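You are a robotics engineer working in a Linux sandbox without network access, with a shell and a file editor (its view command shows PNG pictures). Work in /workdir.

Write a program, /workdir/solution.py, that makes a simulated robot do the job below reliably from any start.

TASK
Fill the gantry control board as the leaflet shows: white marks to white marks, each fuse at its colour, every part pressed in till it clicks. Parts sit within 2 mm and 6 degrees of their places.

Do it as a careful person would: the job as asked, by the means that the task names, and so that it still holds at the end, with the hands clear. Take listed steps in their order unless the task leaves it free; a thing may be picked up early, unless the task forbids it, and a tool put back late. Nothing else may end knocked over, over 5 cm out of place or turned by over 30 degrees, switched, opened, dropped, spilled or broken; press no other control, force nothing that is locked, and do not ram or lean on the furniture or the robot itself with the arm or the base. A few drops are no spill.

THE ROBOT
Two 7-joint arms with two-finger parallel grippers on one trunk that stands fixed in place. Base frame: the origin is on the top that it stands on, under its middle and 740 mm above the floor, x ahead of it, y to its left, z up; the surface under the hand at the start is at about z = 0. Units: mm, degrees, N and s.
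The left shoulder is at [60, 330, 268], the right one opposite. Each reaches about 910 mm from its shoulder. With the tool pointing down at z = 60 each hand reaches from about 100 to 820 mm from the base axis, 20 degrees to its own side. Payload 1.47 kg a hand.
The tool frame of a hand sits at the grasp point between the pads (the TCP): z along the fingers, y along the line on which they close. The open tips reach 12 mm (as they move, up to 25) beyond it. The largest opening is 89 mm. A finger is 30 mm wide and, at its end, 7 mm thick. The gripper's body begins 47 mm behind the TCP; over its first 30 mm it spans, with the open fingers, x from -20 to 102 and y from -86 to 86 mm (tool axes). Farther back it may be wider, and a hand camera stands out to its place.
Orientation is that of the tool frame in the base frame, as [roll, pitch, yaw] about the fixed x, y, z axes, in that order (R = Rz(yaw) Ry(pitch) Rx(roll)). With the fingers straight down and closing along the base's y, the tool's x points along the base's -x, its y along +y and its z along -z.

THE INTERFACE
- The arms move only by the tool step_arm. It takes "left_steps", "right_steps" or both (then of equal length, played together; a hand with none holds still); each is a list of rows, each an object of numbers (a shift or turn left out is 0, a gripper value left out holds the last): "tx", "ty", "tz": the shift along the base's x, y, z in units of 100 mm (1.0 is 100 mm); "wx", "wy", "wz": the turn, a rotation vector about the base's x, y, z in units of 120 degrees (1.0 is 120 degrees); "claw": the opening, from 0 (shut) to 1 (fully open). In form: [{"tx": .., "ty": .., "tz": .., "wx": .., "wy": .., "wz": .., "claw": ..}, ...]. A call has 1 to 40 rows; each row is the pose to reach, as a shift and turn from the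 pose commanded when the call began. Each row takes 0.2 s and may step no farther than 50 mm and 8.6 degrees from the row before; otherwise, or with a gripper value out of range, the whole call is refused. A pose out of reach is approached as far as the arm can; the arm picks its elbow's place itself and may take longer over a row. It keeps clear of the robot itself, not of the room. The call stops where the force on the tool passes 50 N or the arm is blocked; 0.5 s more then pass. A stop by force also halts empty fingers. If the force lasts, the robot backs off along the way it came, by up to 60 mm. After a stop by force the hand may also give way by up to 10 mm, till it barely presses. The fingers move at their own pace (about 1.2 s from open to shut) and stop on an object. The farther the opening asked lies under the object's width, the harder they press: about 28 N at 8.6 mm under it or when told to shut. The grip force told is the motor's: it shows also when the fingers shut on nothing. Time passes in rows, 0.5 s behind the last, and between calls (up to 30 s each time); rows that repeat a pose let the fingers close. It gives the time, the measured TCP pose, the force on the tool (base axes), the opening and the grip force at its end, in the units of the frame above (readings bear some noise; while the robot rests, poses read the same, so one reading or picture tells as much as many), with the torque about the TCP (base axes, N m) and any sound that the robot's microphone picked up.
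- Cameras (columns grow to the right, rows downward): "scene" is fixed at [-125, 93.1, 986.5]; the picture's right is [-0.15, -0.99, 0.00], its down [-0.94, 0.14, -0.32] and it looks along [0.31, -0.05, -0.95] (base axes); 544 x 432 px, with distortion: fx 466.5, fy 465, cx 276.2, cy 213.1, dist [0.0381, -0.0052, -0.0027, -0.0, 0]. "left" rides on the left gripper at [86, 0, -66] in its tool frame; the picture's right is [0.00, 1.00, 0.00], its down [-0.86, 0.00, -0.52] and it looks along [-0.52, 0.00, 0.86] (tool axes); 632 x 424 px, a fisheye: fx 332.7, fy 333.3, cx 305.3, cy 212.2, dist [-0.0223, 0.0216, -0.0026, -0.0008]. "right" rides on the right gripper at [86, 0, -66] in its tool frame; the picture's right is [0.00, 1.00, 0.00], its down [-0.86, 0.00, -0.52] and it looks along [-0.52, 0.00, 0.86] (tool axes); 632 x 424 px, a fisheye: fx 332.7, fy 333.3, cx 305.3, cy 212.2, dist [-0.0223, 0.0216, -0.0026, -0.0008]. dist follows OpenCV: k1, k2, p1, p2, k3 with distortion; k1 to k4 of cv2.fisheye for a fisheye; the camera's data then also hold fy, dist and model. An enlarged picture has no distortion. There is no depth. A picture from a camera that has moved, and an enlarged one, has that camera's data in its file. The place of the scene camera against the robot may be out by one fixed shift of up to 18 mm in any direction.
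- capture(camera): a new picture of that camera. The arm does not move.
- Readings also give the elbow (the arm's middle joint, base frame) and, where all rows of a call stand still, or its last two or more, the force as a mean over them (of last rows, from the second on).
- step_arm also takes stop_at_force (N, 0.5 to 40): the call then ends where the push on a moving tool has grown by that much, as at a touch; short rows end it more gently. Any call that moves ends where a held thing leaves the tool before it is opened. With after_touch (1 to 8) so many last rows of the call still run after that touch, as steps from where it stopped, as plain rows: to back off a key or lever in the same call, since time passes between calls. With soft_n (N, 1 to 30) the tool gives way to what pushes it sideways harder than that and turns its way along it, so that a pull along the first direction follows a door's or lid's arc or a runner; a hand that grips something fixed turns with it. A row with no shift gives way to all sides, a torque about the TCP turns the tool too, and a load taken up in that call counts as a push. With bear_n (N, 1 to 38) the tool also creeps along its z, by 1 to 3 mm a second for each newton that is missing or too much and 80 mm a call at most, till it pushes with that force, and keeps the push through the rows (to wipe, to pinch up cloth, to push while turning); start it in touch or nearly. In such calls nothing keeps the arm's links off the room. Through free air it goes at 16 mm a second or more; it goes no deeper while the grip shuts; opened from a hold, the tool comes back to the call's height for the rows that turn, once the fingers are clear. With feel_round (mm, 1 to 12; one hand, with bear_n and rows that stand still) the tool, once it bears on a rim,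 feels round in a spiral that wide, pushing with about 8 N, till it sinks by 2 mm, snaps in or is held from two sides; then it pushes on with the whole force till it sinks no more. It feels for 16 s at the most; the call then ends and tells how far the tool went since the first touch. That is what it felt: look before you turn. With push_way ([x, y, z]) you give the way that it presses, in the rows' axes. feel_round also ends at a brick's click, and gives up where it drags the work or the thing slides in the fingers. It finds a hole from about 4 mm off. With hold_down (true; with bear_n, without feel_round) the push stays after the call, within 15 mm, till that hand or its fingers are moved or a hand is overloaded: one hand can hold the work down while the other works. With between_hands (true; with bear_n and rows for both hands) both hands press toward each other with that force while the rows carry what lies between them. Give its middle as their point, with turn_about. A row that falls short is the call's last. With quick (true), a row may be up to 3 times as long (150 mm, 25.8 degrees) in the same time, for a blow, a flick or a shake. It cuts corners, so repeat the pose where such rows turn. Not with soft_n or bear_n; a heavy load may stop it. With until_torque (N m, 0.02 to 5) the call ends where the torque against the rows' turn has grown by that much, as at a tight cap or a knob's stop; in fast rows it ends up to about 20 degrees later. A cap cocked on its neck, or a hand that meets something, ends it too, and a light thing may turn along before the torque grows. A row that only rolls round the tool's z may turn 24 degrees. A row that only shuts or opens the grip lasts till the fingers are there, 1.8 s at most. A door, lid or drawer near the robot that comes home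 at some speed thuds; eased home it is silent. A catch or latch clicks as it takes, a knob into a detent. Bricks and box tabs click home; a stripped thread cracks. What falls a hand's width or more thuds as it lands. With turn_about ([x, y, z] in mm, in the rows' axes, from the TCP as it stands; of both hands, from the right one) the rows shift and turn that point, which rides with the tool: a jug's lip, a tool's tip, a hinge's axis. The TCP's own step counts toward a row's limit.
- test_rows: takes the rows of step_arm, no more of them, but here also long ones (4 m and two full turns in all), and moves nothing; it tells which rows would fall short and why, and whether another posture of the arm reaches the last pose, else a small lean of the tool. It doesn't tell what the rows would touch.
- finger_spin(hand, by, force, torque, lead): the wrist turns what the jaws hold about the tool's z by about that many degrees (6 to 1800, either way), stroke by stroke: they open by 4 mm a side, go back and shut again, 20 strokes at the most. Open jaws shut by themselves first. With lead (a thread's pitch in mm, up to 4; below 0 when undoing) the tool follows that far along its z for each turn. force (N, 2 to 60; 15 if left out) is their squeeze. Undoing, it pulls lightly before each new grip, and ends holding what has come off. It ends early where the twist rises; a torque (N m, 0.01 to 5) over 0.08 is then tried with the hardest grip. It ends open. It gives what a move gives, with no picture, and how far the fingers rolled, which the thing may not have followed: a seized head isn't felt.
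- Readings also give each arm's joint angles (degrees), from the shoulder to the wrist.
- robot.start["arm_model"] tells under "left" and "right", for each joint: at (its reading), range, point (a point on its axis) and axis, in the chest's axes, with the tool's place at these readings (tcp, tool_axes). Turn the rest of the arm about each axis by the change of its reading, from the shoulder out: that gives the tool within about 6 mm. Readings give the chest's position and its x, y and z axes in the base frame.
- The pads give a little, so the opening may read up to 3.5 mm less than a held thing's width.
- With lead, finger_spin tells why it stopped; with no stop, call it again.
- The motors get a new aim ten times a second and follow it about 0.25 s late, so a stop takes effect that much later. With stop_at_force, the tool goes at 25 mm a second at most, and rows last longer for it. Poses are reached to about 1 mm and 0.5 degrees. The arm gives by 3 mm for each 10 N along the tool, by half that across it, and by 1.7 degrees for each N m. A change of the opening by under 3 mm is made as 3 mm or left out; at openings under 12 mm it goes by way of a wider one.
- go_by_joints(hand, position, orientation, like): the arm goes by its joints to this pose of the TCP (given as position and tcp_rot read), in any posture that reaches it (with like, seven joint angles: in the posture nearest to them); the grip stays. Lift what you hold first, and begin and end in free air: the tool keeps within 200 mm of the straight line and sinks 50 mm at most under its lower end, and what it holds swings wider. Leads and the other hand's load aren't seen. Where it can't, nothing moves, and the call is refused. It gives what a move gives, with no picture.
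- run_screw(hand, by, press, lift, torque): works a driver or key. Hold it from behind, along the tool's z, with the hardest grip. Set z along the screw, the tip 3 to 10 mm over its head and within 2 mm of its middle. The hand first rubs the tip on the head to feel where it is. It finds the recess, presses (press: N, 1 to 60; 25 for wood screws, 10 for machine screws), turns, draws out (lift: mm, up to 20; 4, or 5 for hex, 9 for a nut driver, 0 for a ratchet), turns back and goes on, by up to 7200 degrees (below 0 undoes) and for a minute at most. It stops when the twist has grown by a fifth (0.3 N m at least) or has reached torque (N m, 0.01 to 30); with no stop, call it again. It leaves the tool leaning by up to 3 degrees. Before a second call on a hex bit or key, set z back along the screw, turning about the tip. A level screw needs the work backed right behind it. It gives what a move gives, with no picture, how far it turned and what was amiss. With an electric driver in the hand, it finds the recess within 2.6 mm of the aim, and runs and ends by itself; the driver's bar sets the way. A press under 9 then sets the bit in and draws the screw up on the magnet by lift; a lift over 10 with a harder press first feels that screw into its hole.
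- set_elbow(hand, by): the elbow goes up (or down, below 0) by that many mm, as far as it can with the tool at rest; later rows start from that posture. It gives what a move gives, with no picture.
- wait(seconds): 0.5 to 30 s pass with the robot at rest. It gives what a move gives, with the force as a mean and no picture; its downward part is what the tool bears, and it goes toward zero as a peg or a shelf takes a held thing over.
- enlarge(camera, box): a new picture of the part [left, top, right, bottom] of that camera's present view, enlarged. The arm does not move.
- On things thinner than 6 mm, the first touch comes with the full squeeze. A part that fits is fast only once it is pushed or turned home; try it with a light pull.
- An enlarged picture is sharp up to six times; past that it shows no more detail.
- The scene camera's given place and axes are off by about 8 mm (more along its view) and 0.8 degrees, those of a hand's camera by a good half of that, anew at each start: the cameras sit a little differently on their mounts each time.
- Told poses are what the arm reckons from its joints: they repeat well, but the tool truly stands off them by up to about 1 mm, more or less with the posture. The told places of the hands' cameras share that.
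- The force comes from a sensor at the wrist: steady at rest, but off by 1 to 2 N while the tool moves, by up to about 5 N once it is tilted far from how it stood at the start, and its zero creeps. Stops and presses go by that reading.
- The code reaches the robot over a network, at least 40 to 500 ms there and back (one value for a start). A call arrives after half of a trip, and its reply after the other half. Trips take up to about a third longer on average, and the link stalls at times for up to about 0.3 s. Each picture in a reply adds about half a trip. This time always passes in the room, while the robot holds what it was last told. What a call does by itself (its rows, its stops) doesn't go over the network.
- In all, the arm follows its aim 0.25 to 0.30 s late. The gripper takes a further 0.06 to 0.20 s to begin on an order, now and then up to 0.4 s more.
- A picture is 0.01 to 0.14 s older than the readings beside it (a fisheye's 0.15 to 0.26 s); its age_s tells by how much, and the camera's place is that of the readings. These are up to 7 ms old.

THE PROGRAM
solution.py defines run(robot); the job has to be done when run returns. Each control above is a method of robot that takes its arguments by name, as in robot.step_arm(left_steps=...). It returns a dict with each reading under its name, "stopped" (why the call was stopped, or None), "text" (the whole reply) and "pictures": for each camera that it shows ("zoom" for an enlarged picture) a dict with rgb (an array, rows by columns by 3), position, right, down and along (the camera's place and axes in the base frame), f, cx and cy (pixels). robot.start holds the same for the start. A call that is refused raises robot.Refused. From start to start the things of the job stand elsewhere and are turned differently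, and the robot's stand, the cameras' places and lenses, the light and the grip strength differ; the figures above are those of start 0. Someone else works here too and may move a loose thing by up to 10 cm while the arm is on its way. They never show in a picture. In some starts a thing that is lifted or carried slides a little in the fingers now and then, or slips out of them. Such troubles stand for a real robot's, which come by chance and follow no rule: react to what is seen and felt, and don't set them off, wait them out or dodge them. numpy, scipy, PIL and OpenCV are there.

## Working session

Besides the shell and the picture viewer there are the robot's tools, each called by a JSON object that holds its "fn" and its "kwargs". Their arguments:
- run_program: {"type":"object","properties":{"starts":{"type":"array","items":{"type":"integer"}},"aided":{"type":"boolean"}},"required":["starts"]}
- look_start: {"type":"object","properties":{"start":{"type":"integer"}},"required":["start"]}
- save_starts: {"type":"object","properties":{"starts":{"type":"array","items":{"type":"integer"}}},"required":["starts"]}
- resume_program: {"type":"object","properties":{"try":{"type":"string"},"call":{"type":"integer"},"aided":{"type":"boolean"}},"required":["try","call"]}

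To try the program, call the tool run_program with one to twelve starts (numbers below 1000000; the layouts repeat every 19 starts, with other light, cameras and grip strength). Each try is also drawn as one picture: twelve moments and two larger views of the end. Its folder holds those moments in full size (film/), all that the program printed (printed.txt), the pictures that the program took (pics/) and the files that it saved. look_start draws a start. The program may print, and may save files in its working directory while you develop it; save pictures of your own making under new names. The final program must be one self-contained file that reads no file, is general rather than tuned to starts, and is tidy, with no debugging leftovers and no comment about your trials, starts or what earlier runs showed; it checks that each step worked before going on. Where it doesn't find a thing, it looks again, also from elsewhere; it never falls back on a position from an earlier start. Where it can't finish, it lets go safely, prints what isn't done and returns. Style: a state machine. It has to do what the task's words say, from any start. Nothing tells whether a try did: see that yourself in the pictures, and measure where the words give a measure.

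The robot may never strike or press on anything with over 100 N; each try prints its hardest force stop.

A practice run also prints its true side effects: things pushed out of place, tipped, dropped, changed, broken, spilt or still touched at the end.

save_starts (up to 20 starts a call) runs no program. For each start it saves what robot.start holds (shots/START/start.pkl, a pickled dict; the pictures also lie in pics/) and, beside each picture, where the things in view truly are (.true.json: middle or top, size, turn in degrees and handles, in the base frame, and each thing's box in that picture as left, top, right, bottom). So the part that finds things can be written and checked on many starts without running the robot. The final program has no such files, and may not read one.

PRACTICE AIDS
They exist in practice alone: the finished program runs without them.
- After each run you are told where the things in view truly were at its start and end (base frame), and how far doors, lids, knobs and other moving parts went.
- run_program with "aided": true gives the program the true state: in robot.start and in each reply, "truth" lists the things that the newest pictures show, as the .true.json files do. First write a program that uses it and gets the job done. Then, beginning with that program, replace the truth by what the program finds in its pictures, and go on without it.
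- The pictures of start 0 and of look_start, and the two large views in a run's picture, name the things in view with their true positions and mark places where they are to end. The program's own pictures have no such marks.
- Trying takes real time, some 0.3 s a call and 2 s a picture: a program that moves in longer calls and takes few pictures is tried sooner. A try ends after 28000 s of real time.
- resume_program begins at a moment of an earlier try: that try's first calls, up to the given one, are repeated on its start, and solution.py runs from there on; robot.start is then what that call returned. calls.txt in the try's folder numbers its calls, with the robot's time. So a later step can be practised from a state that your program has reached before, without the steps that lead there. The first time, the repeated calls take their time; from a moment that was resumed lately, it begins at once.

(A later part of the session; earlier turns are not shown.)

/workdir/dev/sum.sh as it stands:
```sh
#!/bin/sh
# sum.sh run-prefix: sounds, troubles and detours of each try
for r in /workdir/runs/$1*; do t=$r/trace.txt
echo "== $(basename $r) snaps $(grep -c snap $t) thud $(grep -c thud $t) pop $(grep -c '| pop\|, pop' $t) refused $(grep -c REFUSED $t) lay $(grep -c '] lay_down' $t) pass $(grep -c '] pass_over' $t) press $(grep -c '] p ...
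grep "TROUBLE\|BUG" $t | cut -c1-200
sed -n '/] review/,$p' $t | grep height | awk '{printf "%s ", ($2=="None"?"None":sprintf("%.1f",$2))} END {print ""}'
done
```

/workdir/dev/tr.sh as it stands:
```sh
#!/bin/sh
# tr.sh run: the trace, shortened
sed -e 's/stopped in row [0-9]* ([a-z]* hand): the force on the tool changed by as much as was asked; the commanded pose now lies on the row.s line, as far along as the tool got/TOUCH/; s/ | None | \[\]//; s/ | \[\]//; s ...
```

{"fn": "run_program", "kwargs": {"starts": [2003,2004,2005,2006,2007,2008,2010,2011,2012,2013,2014,2015]}}

```text
start 2003: the program ran to its end; ended at 1461 s after 919 calls; force stops 0; side effects: none; picture: runs/043_start2003/film.png
truly, at the start (base frame, mm): purple stepper driver middle [334.0, 371.0, 12.0], turned 17.0 degrees; green terminal block middle [560.0, -120.0, 12.0], turned -26.0 degrees; purple stepper driver middle [183.0, 269.0, 12.0], turned -90.0 degrees; green terminal block middle [240.0, 47.0, 12.0], turned -63.0 degrees; purple stepper driver middle [245.0, 354.0, 12.0], turned 112.0 degrees; green terminal block middle [466.0, 145.0, 12.0], turned 179.0 degrees; red fuse middle [401.0, 76.0, 15.0], turned 108.0 degrees; blue fuse middle [338.0, 61.0, 8.0], turned 90.0 degrees; yellow fuse middle [461.0, 87.0, 3.0], turned 17.0 degrees; black relay middle [319.0, 431.0, 18.0], turned 30.0 degrees; black relay middle [150.0, 402.0, 18.0], turned -94.0 degrees; blue processor module middle [434.0, 384.0, 10.0], turned -53.0 degrees; brown capacitor middle [202.0, -56.0, 9.0], turned 170.0 degrees; control board leaflet middle [607.0, 128.0, 133.0], turned -89.0 degrees; dark output flange middle [352.0, 700.0, 26.0], turned -80.0 degrees; pink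 parts holder middle [385.0, -45.0, 8.0], turned -90.0 degrees
truly, at the end (base frame, mm): purple stepper driver middle [351.0, 227.0, 26.0], turned -90.0 degrees; green terminal block middle [401.0, 227.0, 26.0], turned -90.0 degrees; purple stepper driver middle [351.0, 179.0, 26.0], turned -90.0 degrees; green terminal block middle [401.0, 179.0, 26.0], turned -90.0 degrees; purple stepper driver middle [351.0, 275.0, 26.0], turned -90.0 degrees; green terminal block middle [401.0, 275.0, 26.0], turned -90.0 degrees; red fuse middle [295.0, 176.0, 24.0], turned 90.0 degrees; blue fuse middle [295.0, 146.0, 24.0], turned 90.0 degrees; yellow fuse middle [295.0, 116.0, 24.0], turned -90.0 degrees; black relay middle [297.0, 278.0, 32.0], turned -90.0 degrees; black relay middle [297.0, 226.0, 32.0], turned -90.0 degrees; blue processor module middle [367.0, 92.0, 24.0], turned -90.0 degrees; brown capacitor middle [377.0, 136.0, 34.0], turned -90.0 degrees; wooden puzzle frame middle [365.0, -490.0, 9.0], turned -90.0 degrees; pink puzzle piece middle [390.0, -325.0, 16.0], turned 176.0 degrees; red puzzle piece middle [280.0, -330.0, 16.0], turned 10.0 degrees
MOTOR X: injected drop.
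2200 uF: injected drop.
20 A: injected drop.
RELAY A: injected drop.
All parts are seated.
time 1460.9 real 1989 seated 13

start 2004: the program ran to its end; ended at 1683 s after 956 calls; force stops 0; side effects: none; picture: runs/043_start2004/film.png
truly, at the start (base frame, mm): purple stepper driver middle [328.0, 309.0, 12.0], turned 8.0 degrees; green terminal block middle [84.0, -26.0, 12.0], turned -132.0 degrees; purple stepper driver middle [393.0, 114.0, 12.0], turned 21.0 degrees; green terminal block middle [413.0, -264.0, 12.0], turned -66.0 degrees; purple stepper driver middle [403.0, -94.0, 12.0], turned 169.0 degrees; green terminal block middle [265.0, -179.0, 7.0], turned -77.0 degrees; red fuse middle [243.0, -75.0, 15.0], turned 65.0 degrees; blue fuse middle [155.0, -174.0, 3.0], turned -57.0 degrees; yellow fuse middle [227.0, -147.0, 3.0], turned -110.0 degrees; black relay middle [417.0, 238.0, 18.0], turned -179.0 degrees; black relay middle [172.0, 221.0, 18.0], turned -2.0 degrees; blue processor module middle [282.0, 271.0, 10.0], turned -168.0 degrees; brown capacitor middle [202.0, -239.0, 9.0], turned -26.0 degrees; control board leaflet middle [564.0, 40.0, 133.0], turned -90.0 degrees; pink parts holder middle [335.0, -195.0, 8.0], turned -90.0 degrees; white puzzle piece middle [380.0, -368.0, 16.0], turned 96.0 degrees
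truly, at the end (base frame, mm): purple stepper driver middle [301.0, 125.0, 26.0], turned -90.0 degrees; green terminal block middle [351.0, 29.0, 26.0], turned -89.0 degrees; purple stepper driver middle [301.0, 77.0, 26.0], turned -90.0 degrees; green terminal block middle [351.0, 77.0, 27.0], turned -90.0 degrees; purple stepper driver middle [301.0, 29.0, 26.0], turned -90.0 degrees; green terminal block middle [351.0, 125.0, 27.0], turned -90.0 degrees; red fuse middle [245.0, 26.0, 24.0], turned -90.0 degrees; blue fuse middle [245.0, -4.0, 24.0], turned -90.0 degrees; yellow fuse middle [245.0, -34.0, 24.0], turned -90.0 degrees; black relay middle [247.0, 76.0, 32.0], turned -90.0 degrees; black relay middle [247.0, 128.0, 32.0], turned -90.0 degrees; blue processor module middle [317.0, -58.0, 24.0], turned -90.0 degrees; brown capacitor middle [327.0, -14.0, 34.0], turned -90.0 degrees; pink puzzle piece middle [340.0, -475.0, 16.0], turned 176.0 degrees; dark output flange middle [302.0, 550.0, 26.0], turned -80.0 degrees; white puzzle piece middle [380.0, -368.0, 16.0], turned 96.0 degrees
PROCESSOR: the right hand was stopped (right hand): the held thing left the tool; the commanded pose is now the measured one.
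DRIVER Y: injected drop.
DRIVER Z: the right hand was stopped (right hand): the held thing left the tool; the commanded pose is now the measured one.
2200 uF: injected drop.
All parts are seated.
time 1682.9 real 1830 seated 13

start 2005: the program ran to its end; ended at 1637 s after 1035 calls; force stops 0; side effects: none; picture: runs/043_start2005/film.png
truly, at the start (base frame, mm): purple stepper driver middle [368.0, 296.0, 12.0], turned 140.0 degrees; green terminal block middle [404.0, 232.0, 12.0], turned -155.0 degrees; purple stepper driver middle [505.0, 360.0, 12.0], turned 71.0 degrees; green terminal block middle [233.0, -256.0, 12.0], turned -86.0 degrees; purple stepper driver middle [219.0, 368.0, 12.0], turned 177.0 degrees; green terminal block middle [403.0, -8.0, 7.0], turned 101.0 degrees; red fuse middle [350.0, -24.0, 15.0], turned 87.0 degrees; blue fuse middle [171.0, -1.0, 3.0], turned 95.0 degrees; yellow fuse middle [190.0, -140.0, 3.0], turned 123.0 degrees; black relay middle [122.0, 221.0, 18.0], turned 117.0 degrees; black relay middle [325.0, 370.0, 18.0], turned 136.0 degrees; blue processor module middle [144.0, 126.0, 10.0], turned 23.0 degrees; brown capacitor middle [141.0, -6.0, 9.0], turned -86.0 degrees; control board leaflet middle [534.0, 75.0, 133.0], turned -90.0 degrees; pink parts holder middle [335.0, -145.0, 8.0], turned -90.0 degrees; white puzzle piece middle [380.0, -318.0, 16.0], turned 96.0 degrees
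truly, at the end (base frame, mm): purple stepper driver middle [301.0, 79.0, 26.0], turned -90.0 degrees; green terminal block middle [351.0, 175.0, 26.0], turned -90.0 degrees; purple stepper driver middle [301.0, 175.0, 26.0], turned -90.0 degrees; green terminal block middle [351.0, 127.0, 26.0], turned -90.0 degrees; purple stepper driver middle [301.0, 127.0, 26.0], turned -90.0 degrees; green terminal block middle [351.0, 79.0, 26.0], turned -90.0 degrees; red fuse middle [245.0, 76.0, 24.0], turned -90.0 degrees; blue fuse middle [245.0, 46.0, 24.0], turned -90.0 degrees; yellow fuse middle [245.0, 16.0, 24.0], turned -90.0 degrees; black relay middle [247.0, 126.0, 32.0], turned -90.0 degrees; black relay middle [247.0, 178.0, 32.0], turned -90.0 degrees; blue processor module middle [317.0, -8.0, 25.0], turned -90.0 degrees; brown capacitor middle [327.0, 36.0, 34.0], turned -90.0 degrees; pink puzzle piece middle [340.0, -425.0, 16.0], turned 176.0 degrees; white puzzle piece middle [380.0, -318.0, 16.0], turned 96.0 degrees; dark output flange middle [302.0, 600.0, 26.0], turned -80.0 degrees
PROCESSOR: the right hand was stopped (right hand): the held thing left the tool; the commanded pose is now the measured one.
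DRIVER Y: injected drop.
MOTOR Y: injected drop.
2200 uF: injected drop.
15 A: the left hand was stopped in row 6 (left hand): the held thing left the tool; the commanded pose is now the measured one.
10 A: the right fingers shut to 14 mm and not on the red fuse.
RELAY B: injected drop.
All parts are seated.
time 1636.9 real 1712 seated 13

start 2006: the program ran to its end; ended at 1200 s after 782 calls; force stops 0; side effects: none; picture: runs/043_start2006/film.png
truly, at the start (base frame, mm): purple stepper driver middle [354.0, 202.0, 12.0], turned -26.0 degrees; green terminal block middle [474.0, -51.0, 12.0], turned -173.0 degrees; purple stepper driver middle [503.0, 283.0, 12.0], turned -67.0 degrees; green terminal block middle [491.0, -273.0, 12.0], turned 93.0 degrees; purple stepper driver middle [247.0, -29.0, 12.0], turned -146.0 degrees; green terminal block middle [396.0, -304.0, 12.0], turned 160.0 degrees; red fuse middle [480.0, -141.0, 3.0], turned -176.0 degrees; blue fuse middle [545.0, -214.0, 3.0], turned 23.0 degrees; yellow fuse middle [375.0, -194.0, 19.0], turned -88.0 degrees; black relay middle [179.0, 64.0, 18.0], turned 93.0 degrees; black relay middle [113.0, 258.0, 18.0], turned -75.0 degrees; blue processor module middle [223.0, 299.0, 10.0], turned 61.0 degrees; brown capacitor middle [233.0, 1.0, 9.0], turned 60.0 degrees; control board leaflet middle [619.0, 42.0, 133.0], turned -91.0 degrees; white puzzle piece middle [430.0, -368.0, 16.0], turned 96.0 degrees; pink parts holder middle [399.0, -185.0, 8.0], turned -88.0 degrees
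truly, at the end (base frame, mm): purple stepper driver middle [351.0, 125.0, 26.0], turned -90.0 degrees; green terminal block middle [401.0, 29.0, 27.0], turned -90.0 degrees; purple stepper driver middle [351.0, 77.0, 26.0], turned -90.0 degrees; green terminal block middle [401.0, 125.0, 26.0], turned -90.0 degrees; purple stepper driver middle [351.0, 29.0, 26.0], turned -90.0 degrees; green terminal block middle [401.0, 77.0, 26.0], turned -90.0 degrees; red fuse middle [295.0, 26.0, 24.0], turned 90.0 degrees; blue fuse middle [295.0, -4.0, 24.0], turned -90.0 degrees; yellow fuse middle [295.0, -34.0, 24.0], turned -90.0 degrees; black relay middle [297.0, 128.0, 32.0], turned -90.0 degrees; black relay middle [297.0, 76.0, 32.0], turned -90.0 degrees; blue processor module middle [367.0, -58.0, 24.0], turned -90.0 degrees; brown capacitor middle [377.0, -14.0, 34.0], turned -90.0 degrees; dark output flange middle [352.0, 550.0, 26.0], turned -80.0 degrees; pink puzzle piece middle [390.0, -475.0, 16.0], turned 176.0 degrees; red puzzle piece middle [280.0, -480.0, 16.0], turned 10.0 degrees
DRIVER Z: injected drop.
MOTOR Y: injected drop.
15 A: injected drop.
All parts are seated.
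time 1199.8 real 1405 seated 13

start 2007: the program ran to its end; ended at 1409 s after 918 calls; force stops 1, the hardest at 50 N; side effects: none; picture: runs/043_start2007/film.png
truly, at the start (base frame, mm): purple stepper driver middle [361.0, 370.0, 12.0], turned 34.0 degrees; green terminal block middle [92.0, 123.0, 12.0], turned -109.0 degrees; purple stepper driver middle [234.0, 372.0, 12.0], turned -178.0 degrees; green terminal block middle [79.0, 232.0, 12.0], turned 113.0 degrees; purple stepper driver middle [322.0, 439.0, 12.0], turned 77.0 degrees; green terminal block middle [143.0, 65.0, 7.0], turned -80.0 degrees; red fuse middle [300.0, 58.0, 7.0], turned 92.0 degrees; blue fuse middle [345.0, 81.0, 3.0], turned -89.0 degrees; yellow fuse middle [235.0, -22.0, 3.0], turned 36.0 degrees; black relay middle [314.0, 379.0, 18.0], turned 16.0 degrees; black relay middle [278.0, 496.0, 18.0], turned 35.0 degrees; blue processor module middle [54.0, 448.0, 10.0], turned 133.0 degrees; brown capacitor middle [116.0, -93.0, 9.0], turned 114.0 degrees; control board leaflet middle [504.0, 207.0, 133.0], turned -88.0 degrees; white puzzle piece middle [330.0, -218.0, 16.0], turned 96.0 degrees
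truly, at the end (base frame, mm): purple stepper driver middle [251.0, 227.0, 26.0], turned -90.0 degrees; green terminal block middle [301.0, 227.0, 26.0], turned -90.0 degrees; purple stepper driver middle [251.0, 179.0, 26.0], turned -89.0 degrees; green terminal block middle [301.0, 179.0, 27.0], turned -90.0 degrees; purple stepper driver middle [251.0, 275.0, 26.0], turned -90.0 degrees; green terminal block middle [301.0, 275.0, 26.0], turned -90.0 degrees; red fuse middle [195.0, 176.0, 24.0], turned 90.0 degrees; blue fuse middle [195.0, 146.0, 24.0], turned 90.0 degrees; yellow fuse middle [195.0, 116.0, 24.0], turned -90.0 degrees; black relay middle [197.0, 278.0, 32.0], turned -90.0 degrees; black relay middle [197.0, 226.0, 32.0], turned -90.0 degrees; blue processor module middle [267.0, 92.0, 24.0], turned -90.0 degrees; brown capacitor middle [277.0, 136.0, 34.0], turned -90.0 degrees; wooden puzzle frame middle [265.0, -490.0, 9.0], turned -90.0 degrees; pink puzzle piece middle [290.0, -325.0, 16.0], turned 176.0 degrees; control board leaflet middle [504.0, 207.0, 133.0], turned -88.0 degrees
MOTOR Y: injected drop.
20 A: the left hand was stopped (left hand): the held thing left the tool; the commanded pose is now the measured one.
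10 A: injected drop.
All parts are seated.
time 1409.0 real 1650 seated 13

start 2008: the program ran to its end; ended at 1720 s after 1034 calls; force stops 0; side effects: none; picture: runs/043_start2008/film.png
truly, at the start (base frame, mm): purple stepper driver middle [351.0, 304.0, 12.0], turned 60.0 degrees; green terminal block middle [102.0, -235.0, 12.0], turned -3.0 degrees; purple stepper driver middle [153.0, 86.0, 12.0], turned 9.0 degrees; green terminal block middle [203.0, -163.0, 12.0], turned -155.0 degrees; purple stepper driver middle [186.0, 209.0, 12.0], turned 81.0 degrees; green terminal block middle [432.0, -121.0, 12.0], turned -145.0 degrees; red fuse middle [212.0, -224.0, 3.0], turned -110.0 degrees; blue fuse middle [138.0, -130.0, 3.0], turned -20.0 degrees; yellow fuse middle [257.0, -310.0, 3.0], turned -146.0 degrees; black relay middle [426.0, 201.0, 18.0], turned 31.0 degrees; black relay middle [272.0, 268.0, 18.0], turned -168.0 degrees; blue processor module middle [90.0, 59.0, 10.0], turned -105.0 degrees; brown capacitor middle [414.0, -191.0, 9.0], turned 23.0 degrees; pink parts holder middle [335.0, -195.0, 8.0], turned -90.0 degrees; white puzzle piece middle [380.0, -368.0, 16.0], turned 96.0 degrees; control board leaflet middle [562.0, 52.0, 133.0], turned -90.0 degrees
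truly, at the end (base frame, mm): purple stepper driver middle [301.0, 29.0, 26.0], turned -90.0 degrees; green terminal block middle [351.0, 29.0, 26.0], turned -90.0 degrees; purple stepper driver middle [301.0, 77.0, 26.0], turned -90.0 degrees; green terminal block middle [351.0, 125.0, 26.0], turned -91.0 degrees; purple stepper driver middle [301.0, 125.0, 26.0], turned -90.0 degrees; green terminal block middle [351.0, 77.0, 26.0], turned -90.0 degrees; red fuse middle [245.0, 26.0, 24.0], turned 90.0 degrees; blue fuse middle [245.0, -4.0, 24.0], turned 90.0 degrees; yellow fuse middle [245.0, -34.0, 24.0], turned -90.0 degrees; black relay middle [247.0, 128.0, 32.0], turned -90.0 degrees; black relay middle [247.0, 76.0, 32.0], turned -90.0 degrees; blue processor module middle [317.0, -58.0, 24.0], turned -90.0 degrees; brown capacitor middle [327.0, -14.0, 34.0], turned -90.0 degrees; pink puzzle piece middle [340.0, -475.0, 16.0], turned 176.0 degrees; dark output flange middle [302.0, 550.0, 26.0], turned -80.0 degrees; white puzzle piece middle [380.0, -368.0, 16.0], turned 96.0 degrees
DRIVER X: injected drop.
DRIVER Y: injected drop.
MOTOR Z: injected drop.
15 A: injected drop.
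10 A: injected drop.
RELAY B: injected drop.
All parts are seated.
time 1720.0 real 1783 seated 13

start 2010: the program ran to its end; ended at 1399 s after 866 calls; force stops 0; side effects: none; picture: runs/043_start2010/film.png
truly, at the start (base frame, mm): purple stepper driver middle [374.0, 273.0, 12.0], turned -66.0 degrees; green terminal block middle [170.0, -125.0, 12.0], turned -2.0 degrees; purple stepper driver middle [394.0, 204.0, 12.0], turned -146.0 degrees; green terminal block middle [440.0, -168.0, 12.0], turned -65.0 degrees; purple stepper driver middle [420.0, -102.0, 12.0], turned 179.0 degrees; green terminal block middle [181.0, -62.0, 7.0], turned 78.0 degrees; red fuse middle [246.0, -121.0, 3.0], turned 126.0 degrees; blue fuse middle [178.0, -307.0, 3.0], turned -52.0 degrees; yellow fuse middle [160.0, -170.0, 3.0], turned -160.0 degrees; black relay middle [127.0, 92.0, 18.0], turned 164.0 degrees; black relay middle [237.0, 321.0, 18.0], turned 163.0 degrees; blue processor module middle [441.0, 43.0, 10.0], turned -45.0 degrees; brown capacitor middle [402.0, -298.0, 9.0], turned 85.0 degrees; control board leaflet middle [582.0, 28.0, 133.0], turned -90.0 degrees; white puzzle piece middle [380.0, -368.0, 16.0], turned 96.0 degrees; pink parts holder middle [335.0, -195.0, 8.0], turned -90.0 degrees
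truly, at the end (base frame, mm): purple stepper driver middle [301.0, 125.0, 26.0], turned -90.0 degrees; green terminal block middle [351.0, 77.0, 27.0], turned -89.0 degrees; purple stepper driver middle [301.0, 29.0, 26.0], turned -90.0 degrees; green terminal block middle [351.0, 29.0, 26.0], turned -90.0 degrees; purple stepper driver middle [301.0, 77.0, 26.0], turned -90.0 degrees; green terminal block middle [351.0, 125.0, 26.0], turned -90.0 degrees; red fuse middle [245.0, 26.0, 24.0], turned -90.0 degrees; blue fuse middle [245.0, -4.0, 24.0], turned -90.0 degrees; yellow fuse middle [245.0, -34.0, 24.0], turned -90.0 degrees; black relay middle [247.0, 128.0, 32.0], turned -90.0 degrees; black relay middle [247.0, 76.0, 32.0], turned -90.0 degrees; blue processor module middle [317.0, -58.0, 24.0], turned -90.0 degrees; brown capacitor middle [327.0, -14.0, 34.0], turned -90.0 degrees; pink puzzle piece middle [340.0, -475.0, 16.0], turned 176.0 degrees; dark output flange middle [302.0, 550.0, 26.0], turned -80.0 degrees; white puzzle piece middle [380.0, -368.0, 16.0], turned 96.0 degrees
MOTOR Y: injected drop.
MOTOR Z: injected drop.
10 A: injected drop.
All parts are seated.
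time 1398.7 real 1566 seated 13

start 2011: the program ran to its end; ended at 1076 s after 729 calls; force stops 0; side effects: none; picture: runs/043_start2011/film.png
truly, at the start (base frame, mm): purple stepper driver middle [383.0, 435.0, 12.0], turned 6.0 degrees; green terminal block middle [479.0, 147.0, 12.0], turned 111.0 degrees; purple stepper driver middle [349.0, 328.0, 12.0], turned 52.0 degrees; green terminal block middle [263.0, -175.0, 12.0], turned -77.0 degrees; purple stepper driver middle [176.0, 75.0, 12.0], turned -64.0 degrees; green terminal block middle [142.0, -57.0, 12.0], turned 7.0 degrees; red fuse middle [273.0, 56.0, 15.0], turned 23.0 degrees; blue fuse middle [276.0, -107.0, 3.0], turned -175.0 degrees; yellow fuse middle [188.0, 26.0, 3.0], turned -66.0 degrees; black relay middle [165.0, 190.0, 18.0], turned -44.0 degrees; black relay middle [286.0, 374.0, 18.0], turned -9.0 degrees; blue processor module middle [227.0, 193.0, 10.0], turned 118.0 degrees; brown capacitor middle [418.0, -182.0, 9.0], turned -5.0 degrees; pink parts holder middle [385.0, -95.0, 8.0], turned -90.0 degrees; control board leaflet middle [629.0, 58.0, 133.0], turned -89.0 degrees; white puzzle piece middle [430.0, -268.0, 16.0], turned 96.0 degrees
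truly, at the end (base frame, mm): purple stepper driver middle [351.0, 225.0, 26.0], turned -90.0 degrees; green terminal block middle [401.0, 177.0, 27.0], turned -90.0 degrees; purple stepper driver middle [351.0, 129.0, 26.0], turned -90.0 degrees; green terminal block middle [401.0, 225.0, 26.0], turned -90.0 degrees; purple stepper driver middle [351.0, 177.0, 26.0], turned -90.0 degrees; green terminal block middle [401.0, 129.0, 26.0], turned -90.0 degrees; red fuse middle [295.0, 126.0, 24.0], turned -90.0 degrees; blue fuse middle [295.0, 96.0, 24.0], turned 90.0 degrees; yellow fuse middle [295.0, 66.0, 24.0], turned -90.0 degrees; black relay middle [297.0, 176.0, 32.0], turned -90.0 degrees; black relay middle [297.0, 228.0, 32.0], turned -89.0 degrees; blue processor module middle [367.0, 42.0, 24.0], turned -90.0 degrees; brown capacitor middle [377.0, 86.0, 34.0], turned -90.0 degrees; pink puzzle piece middle [390.0, -375.0, 16.0], turned 176.0 degrees; wooden puzzle frame middle [365.0, -540.0, 9.0], turned -90.0 degrees; red puzzle piece middle [280.0, -380.0, 16.0], turned 10.0 degrees
DRIVER X: injected drop.
MOTOR Z: injected drop.
15 A: injected drop.
All parts are seated.
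time 1075.8 real 1317 seated 13

start 2012: the program ran to its end; ended at 1703 s after 958 calls; force stops 0; side effects: none; picture: runs/043_start2012/film.png
truly, at the start (base frame, mm): purple stepper driver middle [363.0, 260.0, 12.0], turned -98.0 degrees; green terminal block middle [252.0, -242.0, 12.0], turned -77.0 degrees; purple stepper driver middle [413.0, 341.0, 12.0], turned -53.0 degrees; green terminal block middle [230.0, 73.0, 12.0], turned -170.0 degrees; purple stepper driver middle [188.0, 178.0, 12.0], turned 133.0 degrees; green terminal block middle [547.0, -222.0, 12.0], turned -64.0 degrees; red fuse middle [300.0, -96.0, 3.0], turned 21.0 degrees; blue fuse middle [464.0, -88.0, 3.0], turned -155.0 degrees; yellow fuse middle [361.0, -153.0, 19.0], turned -90.0 degrees; black relay middle [488.0, 128.0, 18.0], turned 33.0 degrees; black relay middle [286.0, 344.0, 18.0], turned 1.0 degrees; blue processor module middle [216.0, 372.0, 10.0], turned -161.0 degrees; brown capacitor middle [204.0, -135.0, 9.0], turned 157.0 degrees; pink parts holder middle [385.0, -145.0, 8.0], turned -90.0 degrees; control board leaflet middle [628.0, 125.0, 133.0], turned -92.0 degrees; white puzzle piece middle [430.0, -318.0, 16.0], turned 96.0 degrees
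truly, at the end (base frame, mm): purple stepper driver middle [351.0, 79.0, 26.0], turned -90.0 degrees; green terminal block middle [401.0, 127.0, 26.0], turned -90.0 degrees; purple stepper driver middle [351.0, 127.0, 26.0], turned -90.0 degrees; green terminal block middle [401.0, 175.0, 26.0], turned -90.0 degrees; purple stepper driver middle [351.0, 175.0, 26.0], turned -90.0 degrees; green terminal block middle [401.0, 79.0, 26.0], turned -90.0 degrees; red fuse middle [295.0, 76.0, 24.0], turned -90.0 degrees; blue fuse middle [295.0, 46.0, 24.0], turned 90.0 degrees; yellow fuse middle [295.0, 16.0, 24.0], turned -90.0 degrees; black relay middle [297.0, 178.0, 32.0], turned -90.0 degrees; black relay middle [297.0, 126.0, 32.0], turned -90.0 degrees; blue processor module middle [367.0, -8.0, 24.0], turned -90.0 degrees; brown capacitor middle [377.0, 35.0, 34.0], turned -90.0 degrees; pink puzzle piece middle [390.0, -425.0, 16.0], turned 176.0 degrees; red puzzle piece middle [280.0, -430.0, 16.0], turned 10.0 degrees; dark output flange middle [352.0, 600.0, 26.0], turned -80.0 degrees
MOTOR X: injected drop.
MOTOR Y: injected drop.
MOTOR Z: injected drop.
2200 uF: injected drop.
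20 A: injected drop.
RELAY A: injected drop.
All parts are seated.
time 1703.1 real 1776 seated 13

start 2013: the program ran to its end; ended at 1305 s after 873 calls; force stops 0; side effects: none; picture: runs/043_start2013/film.png
truly, at the start (base frame, mm): purple stepper driver middle [178.0, 349.0, 12.0], turned -52.0 degrees; green terminal block middle [187.0, -49.0, 12.0], turned -104.0 degrees; purple stepper driver middle [409.0, 443.0, 12.0], turned 10.0 degrees; green terminal block middle [172.0, 81.0, 12.0], turned 130.0 degrees; purple stepper driver middle [204.0, 167.0, 12.0], turned 4.0 degrees; green terminal block middle [464.0, -120.0, 12.0], turned -53.0 degrees; red fuse middle [216.0, 9.0, 3.0], turned 142.0 degrees; blue fuse middle [330.0, -31.0, 9.0], turned -32.0 degrees; yellow fuse middle [314.0, -110.0, 3.0], turned 143.0 degrees; black relay middle [229.0, 318.0, 18.0], turned -4.0 degrees; black relay middle [340.0, 401.0, 18.0], turned -38.0 degrees; blue processor module middle [153.0, 426.0, 10.0], turned -107.0 degrees; brown capacitor middle [491.0, 78.0, 9.0], turned 56.0 degrees; dark output flange middle [352.0, 650.0, 26.0], turned -80.0 degrees; control board leaflet middle [604.0, 89.0, 133.0], turned -90.0 degrees; teal lobed disc middle [246.0, 596.0, 5.0], turned -58.0 degrees
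truly, at the end (base frame, mm): purple stepper driver middle [351.0, 129.0, 26.0], turned -90.0 degrees; green terminal block middle [401.0, 129.0, 26.0], turned -90.0 degrees; purple stepper driver middle [351.0, 224.0, 26.0], turned -90.0 degrees; green terminal block middle [401.0, 225.0, 26.0], turned -90.0 degrees; purple stepper driver middle [351.0, 177.0, 26.0], turned -90.0 degrees; green terminal block middle [401.0, 177.0, 26.0], turned -89.0 degrees; red fuse middle [295.0, 126.0, 24.0], turned -90.0 degrees; blue fuse middle [295.0, 96.0, 24.0], turned -90.0 degrees; yellow fuse middle [295.0, 66.0, 24.0], turned -90.0 degrees; black relay middle [297.0, 175.0, 32.0], turned -90.0 degrees; black relay middle [297.0, 228.0, 32.0], turned -90.0 degrees; blue processor module middle [367.0, 42.0, 24.0], turned -90.0 degrees; brown capacitor middle [377.0, 86.0, 34.0], turned -90.0 degrees; pink puzzle piece middle [390.0, -375.0, 16.0], turned 176.0 degrees; wooden puzzle frame middle [365.0, -540.0, 9.0], turned -90.0 degrees; red puzzle piece middle [280.0, -380.0, 16.0], turned 10.0 degrees
PROCESSOR: injected drop.
DRIVER Y: injected drop.
10 A: injected drop.
RELAY B: injected drop.
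All parts are seated.
time 1305.0 real 1553 seated 13

start 2014: the program ran to its end; ended at 1377 s after 844 calls; force stops 0; side effects: none; picture: runs/043_start2014/film.png
truly, at the start (base frame, mm): purple stepper driver middle [117.0, 226.0, 12.0], turned -151.0 degrees; green terminal block middle [575.0, -215.0, 12.0], turned 99.0 degrees; purple stepper driver middle [84.0, 151.0, 12.0], turned -47.0 degrees; green terminal block middle [249.0, -136.0, 12.0], turned 177.0 degrees; purple stepper driver middle [259.0, 252.0, 12.0], turned -65.0 degrees; green terminal block middle [399.0, -85.0, 7.0], turned 84.0 degrees; red fuse middle [149.0, -100.0, 3.0], turned 109.0 degrees; blue fuse middle [161.0, -231.0, 3.0], turned 3.0 degrees; yellow fuse middle [466.0, -212.0, 3.0], turned -87.0 degrees; black relay middle [344.0, 241.0, 18.0], turned -160.0 degrees; black relay middle [147.0, 31.0, 18.0], turned 35.0 degrees; blue processor module middle [403.0, -5.0, 10.0], turned -108.0 degrees; brown capacitor middle [410.0, -118.0, 9.0], turned -81.0 degrees; control board leaflet middle [569.0, 52.0, 133.0], turned -90.0 degrees; pink parts holder middle [335.0, -195.0, 8.0], turned -90.0 degrees; white puzzle piece middle [380.0, -368.0, 16.0], turned 96.0 degrees
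truly, at the end (base frame, mm): purple stepper driver middle [301.0, 77.0, 26.0], turned -90.0 degrees; green terminal block middle [351.0, 77.0, 26.0], turned -90.0 degrees; purple stepper driver middle [301.0, 29.0, 26.0], turned -90.0 degrees; green terminal block middle [351.0, 29.0, 26.0], turned -90.0 degrees; purple stepper driver middle [301.0, 125.0, 26.0], turned -90.0 degrees; green terminal block middle [351.0, 125.0, 26.0], turned -90.0 degrees; red fuse middle [245.0, 26.0, 24.0], turned -90.0 degrees; blue fuse middle [245.0, -4.0, 24.0], turned 90.0 degrees; yellow fuse middle [245.0, -34.0, 24.0], turned -90.0 degrees; black relay middle [247.0, 128.0, 32.0], turned -90.0 degrees; black relay middle [247.0, 76.0, 32.0], turned -90.0 degrees; blue processor module middle [317.0, -58.0, 24.0], turned -90.0 degrees; brown capacitor middle [327.0, -14.0, 34.0], turned -90.0 degrees; pink puzzle piece middle [340.0, -475.0, 16.0], turned 176.0 degrees; dark output flange middle [302.0, 550.0, 26.0], turned -80.0 degrees; white puzzle piece middle [380.0, -368.0, 16.0], turned 96.0 degrees
DRIVER Z: injected drop.
MOTOR X: injected drop.
MOTOR Y: injected drop.
2200 uF: injected drop.
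All parts are seated.
time 1377.1 real 1600 seated 13

start 2015: the program ran to its end; ended at 1284 s after 846 calls; force stops 0; side effects: none; picture: runs/043_start2015/film.png
truly, at the start (base frame, mm): purple stepper driver middle [491.0, 310.0, 12.0], turned -59.0 degrees; green terminal block middle [263.0, 43.0, 7.0], turned -7.0 degrees; purple stepper driver middle [179.0, 215.0, 12.0], turned 16.0 degrees; green terminal block middle [505.0, 262.0, 12.0], turned 79.0 degrees; purple stepper driver middle [144.0, 394.0, 12.0], turned 19.0 degrees; green terminal block middle [273.0, -142.0, 12.0], turned 102.0 degrees; red fuse middle [219.0, 42.0, 3.0], turned 139.0 degrees; blue fuse middle [294.0, -18.0, 3.0], turned 7.0 degrees; yellow fuse middle [201.0, -121.0, 3.0], turned -80.0 degrees; black relay middle [327.0, 357.0, 18.0], turned 24.0 degrees; black relay middle [325.0, 470.0, 18.0], turned 13.0 degrees; blue processor module middle [224.0, 374.0, 10.0], turned 157.0 degrees; brown capacitor middle [256.0, -31.0, 9.0], turned -1.0 degrees; control board leaflet middle [630.0, 214.0, 133.0], turned -91.0 degrees; pink parts holder middle [385.0, -45.0, 8.0], turned -90.0 degrees; dark output flange middle [352.0, 700.0, 26.0], turned -80.0 degrees
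truly, at the end (base frame, mm): purple stepper driver middle [351.0, 179.0, 26.0], turned -90.0 degrees; green terminal block middle [401.0, 227.0, 26.0], turned -90.0 degrees; purple stepper driver middle [351.0, 275.0, 26.0], turned -90.0 degrees; green terminal block middle [401.0, 275.0, 26.0], turned -90.0 degrees; purple stepper driver middle [351.0, 226.0, 26.0], turned -90.0 degrees; green terminal block middle [401.0, 179.0, 26.0], turned -90.0 degrees; red fuse middle [295.0, 176.0, 24.0], turned 90.0 degrees; blue fuse middle [295.0, 146.0, 24.0], turned 90.0 degrees; yellow fuse middle [295.0, 116.0, 24.0], turned -90.0 degrees; black relay middle [297.0, 226.0, 32.0], turned -90.0 degrees; black relay middle [297.0, 278.0, 32.0], turned -90.0 degrees; blue processor module middle [367.0, 92.0, 24.0], turned -90.0 degrees; brown capacitor middle [377.0, 136.0, 34.0], turned -90.0 degrees; wooden puzzle frame middle [365.0, -490.0, 9.0], turned -90.0 degrees; pink puzzle piece middle [390.0, -325.0, 16.0], turned 176.0 degrees; red puzzle piece middle [280.0, -330.0, 16.0], turned 10.0 degrees
PROCESSOR: injected drop.
DRIVER Y: injected drop.
DRIVER Z: injected drop.
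MOTOR X: injected drop.
All parts are seated.
time 1283.7 real 1503 seated 13
```

```bash
cd /workdir; dev/sum.sh 043 | grep -v TROUBLE; grep -n "50 N\|force on the tool pass\|too high" runs/043_start2007/trace.txt | cut -c1-300; dev/tr.sh 043_start2007 | grep -v "{} pos" | grep -B14 -A14 "bear_n.*stopped" | cut -c1-260 | head -80
```

```text
== 043_start2003 snaps 13 thud 0 pop 0 refused 2 lay 3 pass 7 press 1 search 5 survey 1 review 1 bears 14
0.8 0.9 0.6 0.7 0.4 -1.4 0.5 None 0.1 0.2 0.2 None 0.3 0.4 0.4 
== 043_start2004 snaps 13 thud 0 pop 0 refused 1 lay 3 pass 8 press 1 search 5 survey 1 review 1 bears 14
0.9 0.9 0.1 0.6 0.6 0.6 0.5 None 0.3 0.6 0.3 0.5 0.4 0.0 
== 043_start2005 snaps 13 thud 0 pop 0 refused 1 lay 3 pass 9 press 0 search 6 survey 1 review 1 bears 13
1.0 0.9 1.2 0.5 0.5 0.5 0.6 0.5 0.3 0.7 0.2 0.4 0.8 
== 043_start2006 snaps 13 thud 0 pop 0 refused 0 lay 2 pass 4 press 1 search 4 survey 1 review 1 bears 14
0.5 0.9 0.6 0.8 0.5 0.5 0.7 1.3 0.5 0.8 0.7 0.5 0.4 
== 043_start2007 snaps 13 thud 0 pop 0 refused 0 lay 4 pass 7 press 1 search 3 survey 2 review 1 bears 14
0.5 0.9 0.7 0.7 0.5 None 0.7 0.7 None 0.9 0.6 1.0 0.5 0.6 0.3 
== 043_start2008 snaps 13 thud 0 pop 0 refused 5 lay 2 pass 10 press 0 search 6 survey 1 review 1 bears 13
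0.8 0.7 0.9 0.3 0.5 0.6 0.8 None 0.7 None 0.4 0.4 0.7 0.5 0.1 
== 043_start2010 snaps 13 thud 0 pop 0 refused 0 lay 3 pass 8 press 0 search 4 survey 1 review 1 bears 13
1.0 0.9 0.9 0.7 None 0.5 1.0 0.8 1.2 1.1 -0.3 0.7 0.6 0.5 
== 043_start2011 snaps 13 thud 0 pop 0 refused 0 lay 1 pass 6 press 0 search 3 survey 1 review 1 bears 13
0.9 0.9 0.8 0.8 0.5 0.3 0.6 0.6 0.7 0.6 0.2 0.5 0.4 
== 043_start2012 snaps 13 thud 0 pop 0 refused 3 lay 0 pass 9 press 1 search 6 survey 2 review 1 bears 15
1.0 0.5 0.7 1.0 None 0.4 0.6 0.7 0.9 0.6 0.6 -0.0 0.5 0.2 
== 043_start2013 snaps 13 thud 1 pop 0 refused 0 lay 4 pass 7 press 0 search 4 survey 1 review 1 bears 13
0.6 1.2 0.8 0.9 0.3 0.4 0.6 0.4 0.7 0.7 0.4 0.4 0.7 
== 043_start2014 snaps 13 thud 0 pop 0 refused 5 lay 0 pass 9 press 1 search 4 survey 1 review 1 bears 14
0.9 1.0 0.2 0.3 0.3 0.5 0.7 None 1.1 0.3 1.3 0.7 0.4 0.2 
== 043_start2015 snaps 13 thud 0 pop 0 refused 1 lay 0 pass 9 press 0 search 4 survey 1 review 1 bears 14
0.6 0.7 1.7 0.5 -2.2 -1.3 0.2 None 0.5 0.3 0.3 None 0.5 0.6 0.2 
254:      #441 step_arm left {'bear_n': 30, 'push_way': [-0.0, -0.0, -1.0], 'soft_n': 4} pos [278.8, 134.6, 78.1] F [-0.1, 0.4, 1.2] w 0.0 g 20.1 | stopped in row 3 (left hand): the force on the tool passed its limit at 50 N (the readings are from after the stop); the commanded pose is now the measu
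[S9 c91 t=145 real=330] locate PROCESSOR
[S10 c91 t=145 real=330] approach PROCESSOR
 plan [330.14 -20.24 9.53] ('left', 0.3, 'hold1 w12 +13 z[-0. 0. -1.] x[-1. 0. 0.] tip[-1.01 0. 6.13] A172')
[S11 c94 t=148 real=333] aim PROCESSOR
 followed#22 processor worth 0.66 sup 0.80 moved [0.21 -0. -0.11] turned [-0.1 -0.08 -0.22]
[S12 c96 t=149 real=335] pick PROCESSOR
 #99 left {'saf': 4.0} pos [329.4, -21.3, 36.9] F [0.1, -0.1, 0.1] w 25.4 g 0.0
[S13 c102 t=157 real=341] route PROCESSOR
 held#23 processor worth 0.55 sup 0.83 moved [-0.01 -0.21 0.01] turned [-0.04 0.02 0.12]
[S14 c104 t=158 real=344] insert PROCESSOR
 held#24 processor worth 0.46 sup 0.75 moved [0.04 -0.19 0.] turned [-0.03 -0.05 0.17]
 goal [266.01 92.27 51.07] from here [-0.26 0.13 -15.73 0.08 0.19 -0.01] hold1 w12 +13 z[-0. -0. -1.] x[-1. -0. 0.] tip[-1.31 0.18 6.01] A172
 held#25 processor worth 0.49 sup 0.78 moved [0.04 -0.21 0.02] turned [-0.04 0.09 0.22]
 goal [265.79 92.12 51.13] from here [-0.41 -0.03 -10.47 0.07 0.28 0.03] hold1 w12 +13 z[-0. -0. -1.] x[-1. -0. 0.] tip[-1.27 0.21 6.02] A172
 #113 left {'bear_n': 28, 'push_way': [-0.0, -0.0, -1.0], 'feel_round': 3} pos [265.2, 91.6, 50.4] F [0.4, 0.6, 0.9] w 12.5 g 27.5 | stopped in row 3 (left hand): it sank and bears again, or is held from two sides; the commanded pose is now the measured one | 
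[S15 c113 t=174 real=366] release PROCESSOR
[S16 c116 t=177 real=368] verify PROCESSOR
 height#26 0.6646734932310805
[S17 c118 t=178 real=370] choose PROCESSOR
[S18 c118 t=178 real=370] locate DRIVER X
[S19 c118 t=178 real=370] approach DRIVER X
 plan [321.95 438.67 11.54] ('left', 2.1, 'hold1 w12.25 +13 z[-0.2 0. -0.98] x[0.98 0. -0.2] tip[1.02 0. 8.13] A120')
[S20 c121 t=188 real=378] aim DRIVER X
 followed#27 driver worth 0.79 sup 0.90 moved [-0.48 0.25 0.22] turned [-0.56 -0.17 0.76]
[S21 c123 t=189 real=380] pick DRIVER X
 #126 left {'saf': 4.0} pos [315.9, 440.5, 38.8] F [0.3, 0.1, 0.2] w 25.4 g 0.1
[S22 c129 t=196 real=388] route DRIVER X
 held#28 driver worth 0.68 sup 0.90 moved [-0.29 -0.1 -0.39] turned [-0.31 -0.56 -0.04]
[S23 c131 t=197 real=391] insert DRIVER X
 held#29 driver worth 0.48 sup 0.77 moved [0.1 -0.16 -0.07] turned [-0.28 -0.12 -0.05]
 goal [256.52 275.11 52.11] from here [-3.5 -0.15 -15.4 0.07 -0.13 -0.03] hold1 w12.25 +13 z[-0.19 0. -0.98] x[0.98 -0. -0.19] tip[0.64 -0.17 7.63] A129
 held#30 driver worth 0.41 sup 0.72 moved [0.08 -0.18 -0.1] turned [-0.2 -0.11 -0.02]
 goal [256.46 274.85 51.97] from here [-2.13 -0.08 -9.91 0.15 -0.19 0.01] hold1 w12.25 +13 z[-0.19 0. -0.98] x[0.98 -0. -0.19] tip[0.54 -0.18 7.55] A131
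 #140 left {'bear_n': 28, 'push_way': [-0.0, -0.0, -1.0], 'feel_round': 3} pos [257.5, 275.6, 52.6] F [-0.4, 0.4, 1.5] w 12.5 g 27.7 | stopped in row 3 (left hand): it sank and bears again, or is held from two sides; the commanded pose is now the measured one 
[S24 c140 t=212 real=411] release DRIVER X
[S25 c143 t=215 real=414] verify DRIVER X
 height#31 0.6429984013357224
[S26 c145 t=216 real=416] choose DRIVER X
[S27 c145 t=216 real=416] locate DRIVER Y
[S28 c145 t=216 real=416] approach DRIVER Y
 plan [361.31 369.3 11.46] ('left', 1.8, 'hold1 w12.25 +13 z[-0.21 0. -0.98] x[0.98 0. -0.21] tip[-4.85 0. 9.41] A120')
[S29 c148 t=222 real=421] aim DRIVER Y
 followed#32 driver worth 0.77 sup 0.88 moved [-0.56 0.87 0.29] turned [0.33 -0.13 0.4]
[S30 c150 t=223 real=424] pick DRIVER Y
 #153 left {'saf': 4.0} pos [360.4, 369.7, 40.0] F [0.4, 0.0, 0.3] w 25.4 g 0.2
[S31 c156 t=230 real=430] route DRIVER Y
 held#33 driver worth 0.62 sup 0.86 moved [-0.3 -0.2 -0.37] turned [0.42 -0.73 -0.04]
[S32 c158 t=231 real=432] insert DRIVER Y
 held#34 driver worth 0.53 sup 0.81 moved [0.11 -0.19 -0.1] turned [0.36 -0.19 -0.13]
 goal [250.26 227.75 53.31] from here [-3.21 0.33 -15.36 -0.32 0.12 -0.13] hold1 w12.25 +13 z[-0.19 -0.01 -0.98] x[0.98 -0. -0.19] tip[-5.31 -0.16 8.76] A130
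 held#35 driver worth 0.47 sup 0.75 moved [0.05 -0.22 -0.02] turned [0.23 -0.27 -0.1]
 goal [250.69 227.02 53.44] from here [-2.43 -0.75 -9.47 -0.46 -0.13 -0.12] hold1 w12.25 +13 z[-0.19 -0. -0.98] x[0.98 -0. -0.19] tip[-5.38 -0.21 8.73] A130
 #167 left {'bear_n': 28, 'push_way': [-0.0, -0.0, -1.0], 'feel_round': 3} pos [251.5, 227.0, 54.0] F [-0.7, 0.6, 1.2] w 12.5 g 27.8 | stopped in row 3 (left hand): it sank and bears again, or is held from two sides; the commanded pose is now the measured one 
[S33 c167 t=245 real=451] release DRIVER Y
[S34 c170 t=248 real=453] verify DRIVER Y
 height#36 0.48262159018691797
[S35 c172 t=249 real=456] choose DRIVER Y
[S36 c172 t=249 real=456] locate DRIVER Z
[S37 c172 t=249 real=456] approach DRIVER Z
 plan [234.28 372.59 11.44] ('right', 5.5, 'hold1 w12.25 +13 z[-0.4 0. -0.91] x[-0.91 0. 0.4] tip[1.25 0. 9.84] A96')
[S38 c179 t=265 real=472] aim DRIVER Z
 followed#37 driver worth 0.69 sup 0.83 moved [-0.66 -0.65 0.16] turned [0.03 -0.04 0.42]
[S39 c181 t=266 real=474] pick DRIVER Z
 #184 right {'saf': 4.0} pos [233.9, 359.8, 38.8] F [0.6, -0.3, 0.5] w 25.0 g 0.1
 test: right hand would fall short: row 4, 5 (row 4: the arm would meet the other arm; short by 9.0 mm and 0.0 degrees; no clear posture reaches the last pose from here; it does with the tool turned by [0.0, 14.0, 6.0] degrees about the base axes)
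[S40 c188 t=273 real=481] route DRIVER Z
 held#38 driver worth 0.61 sup 0.85 moved [0.08 -0.14 0.02] turned [-0.02 0.02 -0.08]
[S41 c190 t=274 real=484] insert DRIVER Z
 held#39 driver worth 0.59 sup 0.82 moved [-0.03 -0.13 -0.08] turned [0.02 0.04 -0.05]
 goal [263.09 178.99 52.74] from here [5.77 0.35 -15.34 0.2 -0.09 0.15] hold1 w12.25 +13 z[-0.4 0. -0.92] x[-0.92 0. 0.4] tip[2.16 0.13 9.71] A96
 held#40 driver worth 0.58 sup 0.82 moved [0.04 -0.15 -0.04] turned [0.03 -0.06 0.01]
 goal [263.13 178.99 52.63] from here [4.15 -0.16 -10.28 0.2 -0.16 0.21] hold1 w12.25 +13 z[-0.4 0. -0.91] x[-0.91 -0. 0.4] tip[2.19 0.15 9.65] A96
 #199 right {'bear_n': 28, 'push_way': [-0.0, -0.0, -1.0], 'feel_round': 3} pos [263.9, 179.2, 52.4] F [-0.5, -0.4, 1.5] w 12.5 g 27.7 | stopped in row 3 (right hand): it sank and bears again, or is held from two sides; the commanded pose is now the measured o
[S42 c199 t=293 real=507] release DRIVER Z
[S43 c202 t=296 real=510] verify DRIVER Z
 height#41 1.003166539385676
[S44 c204 t=298 real=512] choose DRIVER Z
[S45 c204 t=298 real=512] locate MOTOR X
 inspect [144.23 64.41 6.5] (([143.53, 65.05, 6.38]), ([1. , -0. , 0.01]), 0.71)
[S46 c221 t=323 real=540] approach MOTOR X
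```

```bash
cd /workdir && ls src dev runs | head -120 && diff -r src /tmp/src_040 && echo same
```

```text
dev:
__pycache__
at.py
ba0.py
build.sh
dset.py
e1.py
e2.py
e3.py
e4.py
ed.py
fb.py
fitdims.py
fp.py
go.sh
h.py
kin0.py
lib.py
mk_true.py
mont.py
sh_d.py
show.py
spy.py
st.sh
sum.sh
t_bench.py
t_black.py
t_board.py
t_cal.py
t_cal2.py
t_cal3.py
t_dplan.py
t_drop.py
t_flat.py
t_follow.py
t_held.py
t_ik.py
t_kin.py
t_lean.py
t_m.py
t_miss.py
t_mos.py
t_mos2.py
t_mos3.py
t_mos4.py
t_mos5.py
t_moves.py
t_nudge.py
t_park.py
t_parts.py
t_parts2.py
t_plan.py
t_r8.py
t_roll.py
t_scan.py
t_search.py
t_seated.py
t_self.py
t_self2.py
t_state.py
t_stock.py
t_stripe.py
t_stripe2.py
t_stripe3.py
t_twin.py
t_why.py
t_wide.py
t_wide2.py
t_x.py
t_y.py
tab.py
tr.sh
x.sh
x_drag.py
x_drop.py
x_late.py
x_prof.py
x_ref.py
x_round.py
x_scan.py
x_self.py
x_stress.py
x_survey.py

runs:
002_start1
003_start4
004_start4
005_start4
006_start4
007_start4
008_start11
009_start11
010_start12
010_start13
011_start13
012_start13
013_start11
013_start15
013_start18
013_start2
013_start6
013_start8
014_start11
014_start6
015_start4
016_start4
017_start4
018_start4
019_start4
020_start4
021_start4
022_start4
023_start4
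024_start0
024_start1
025_start1
026_start0
027_start1
028_start22
same
```

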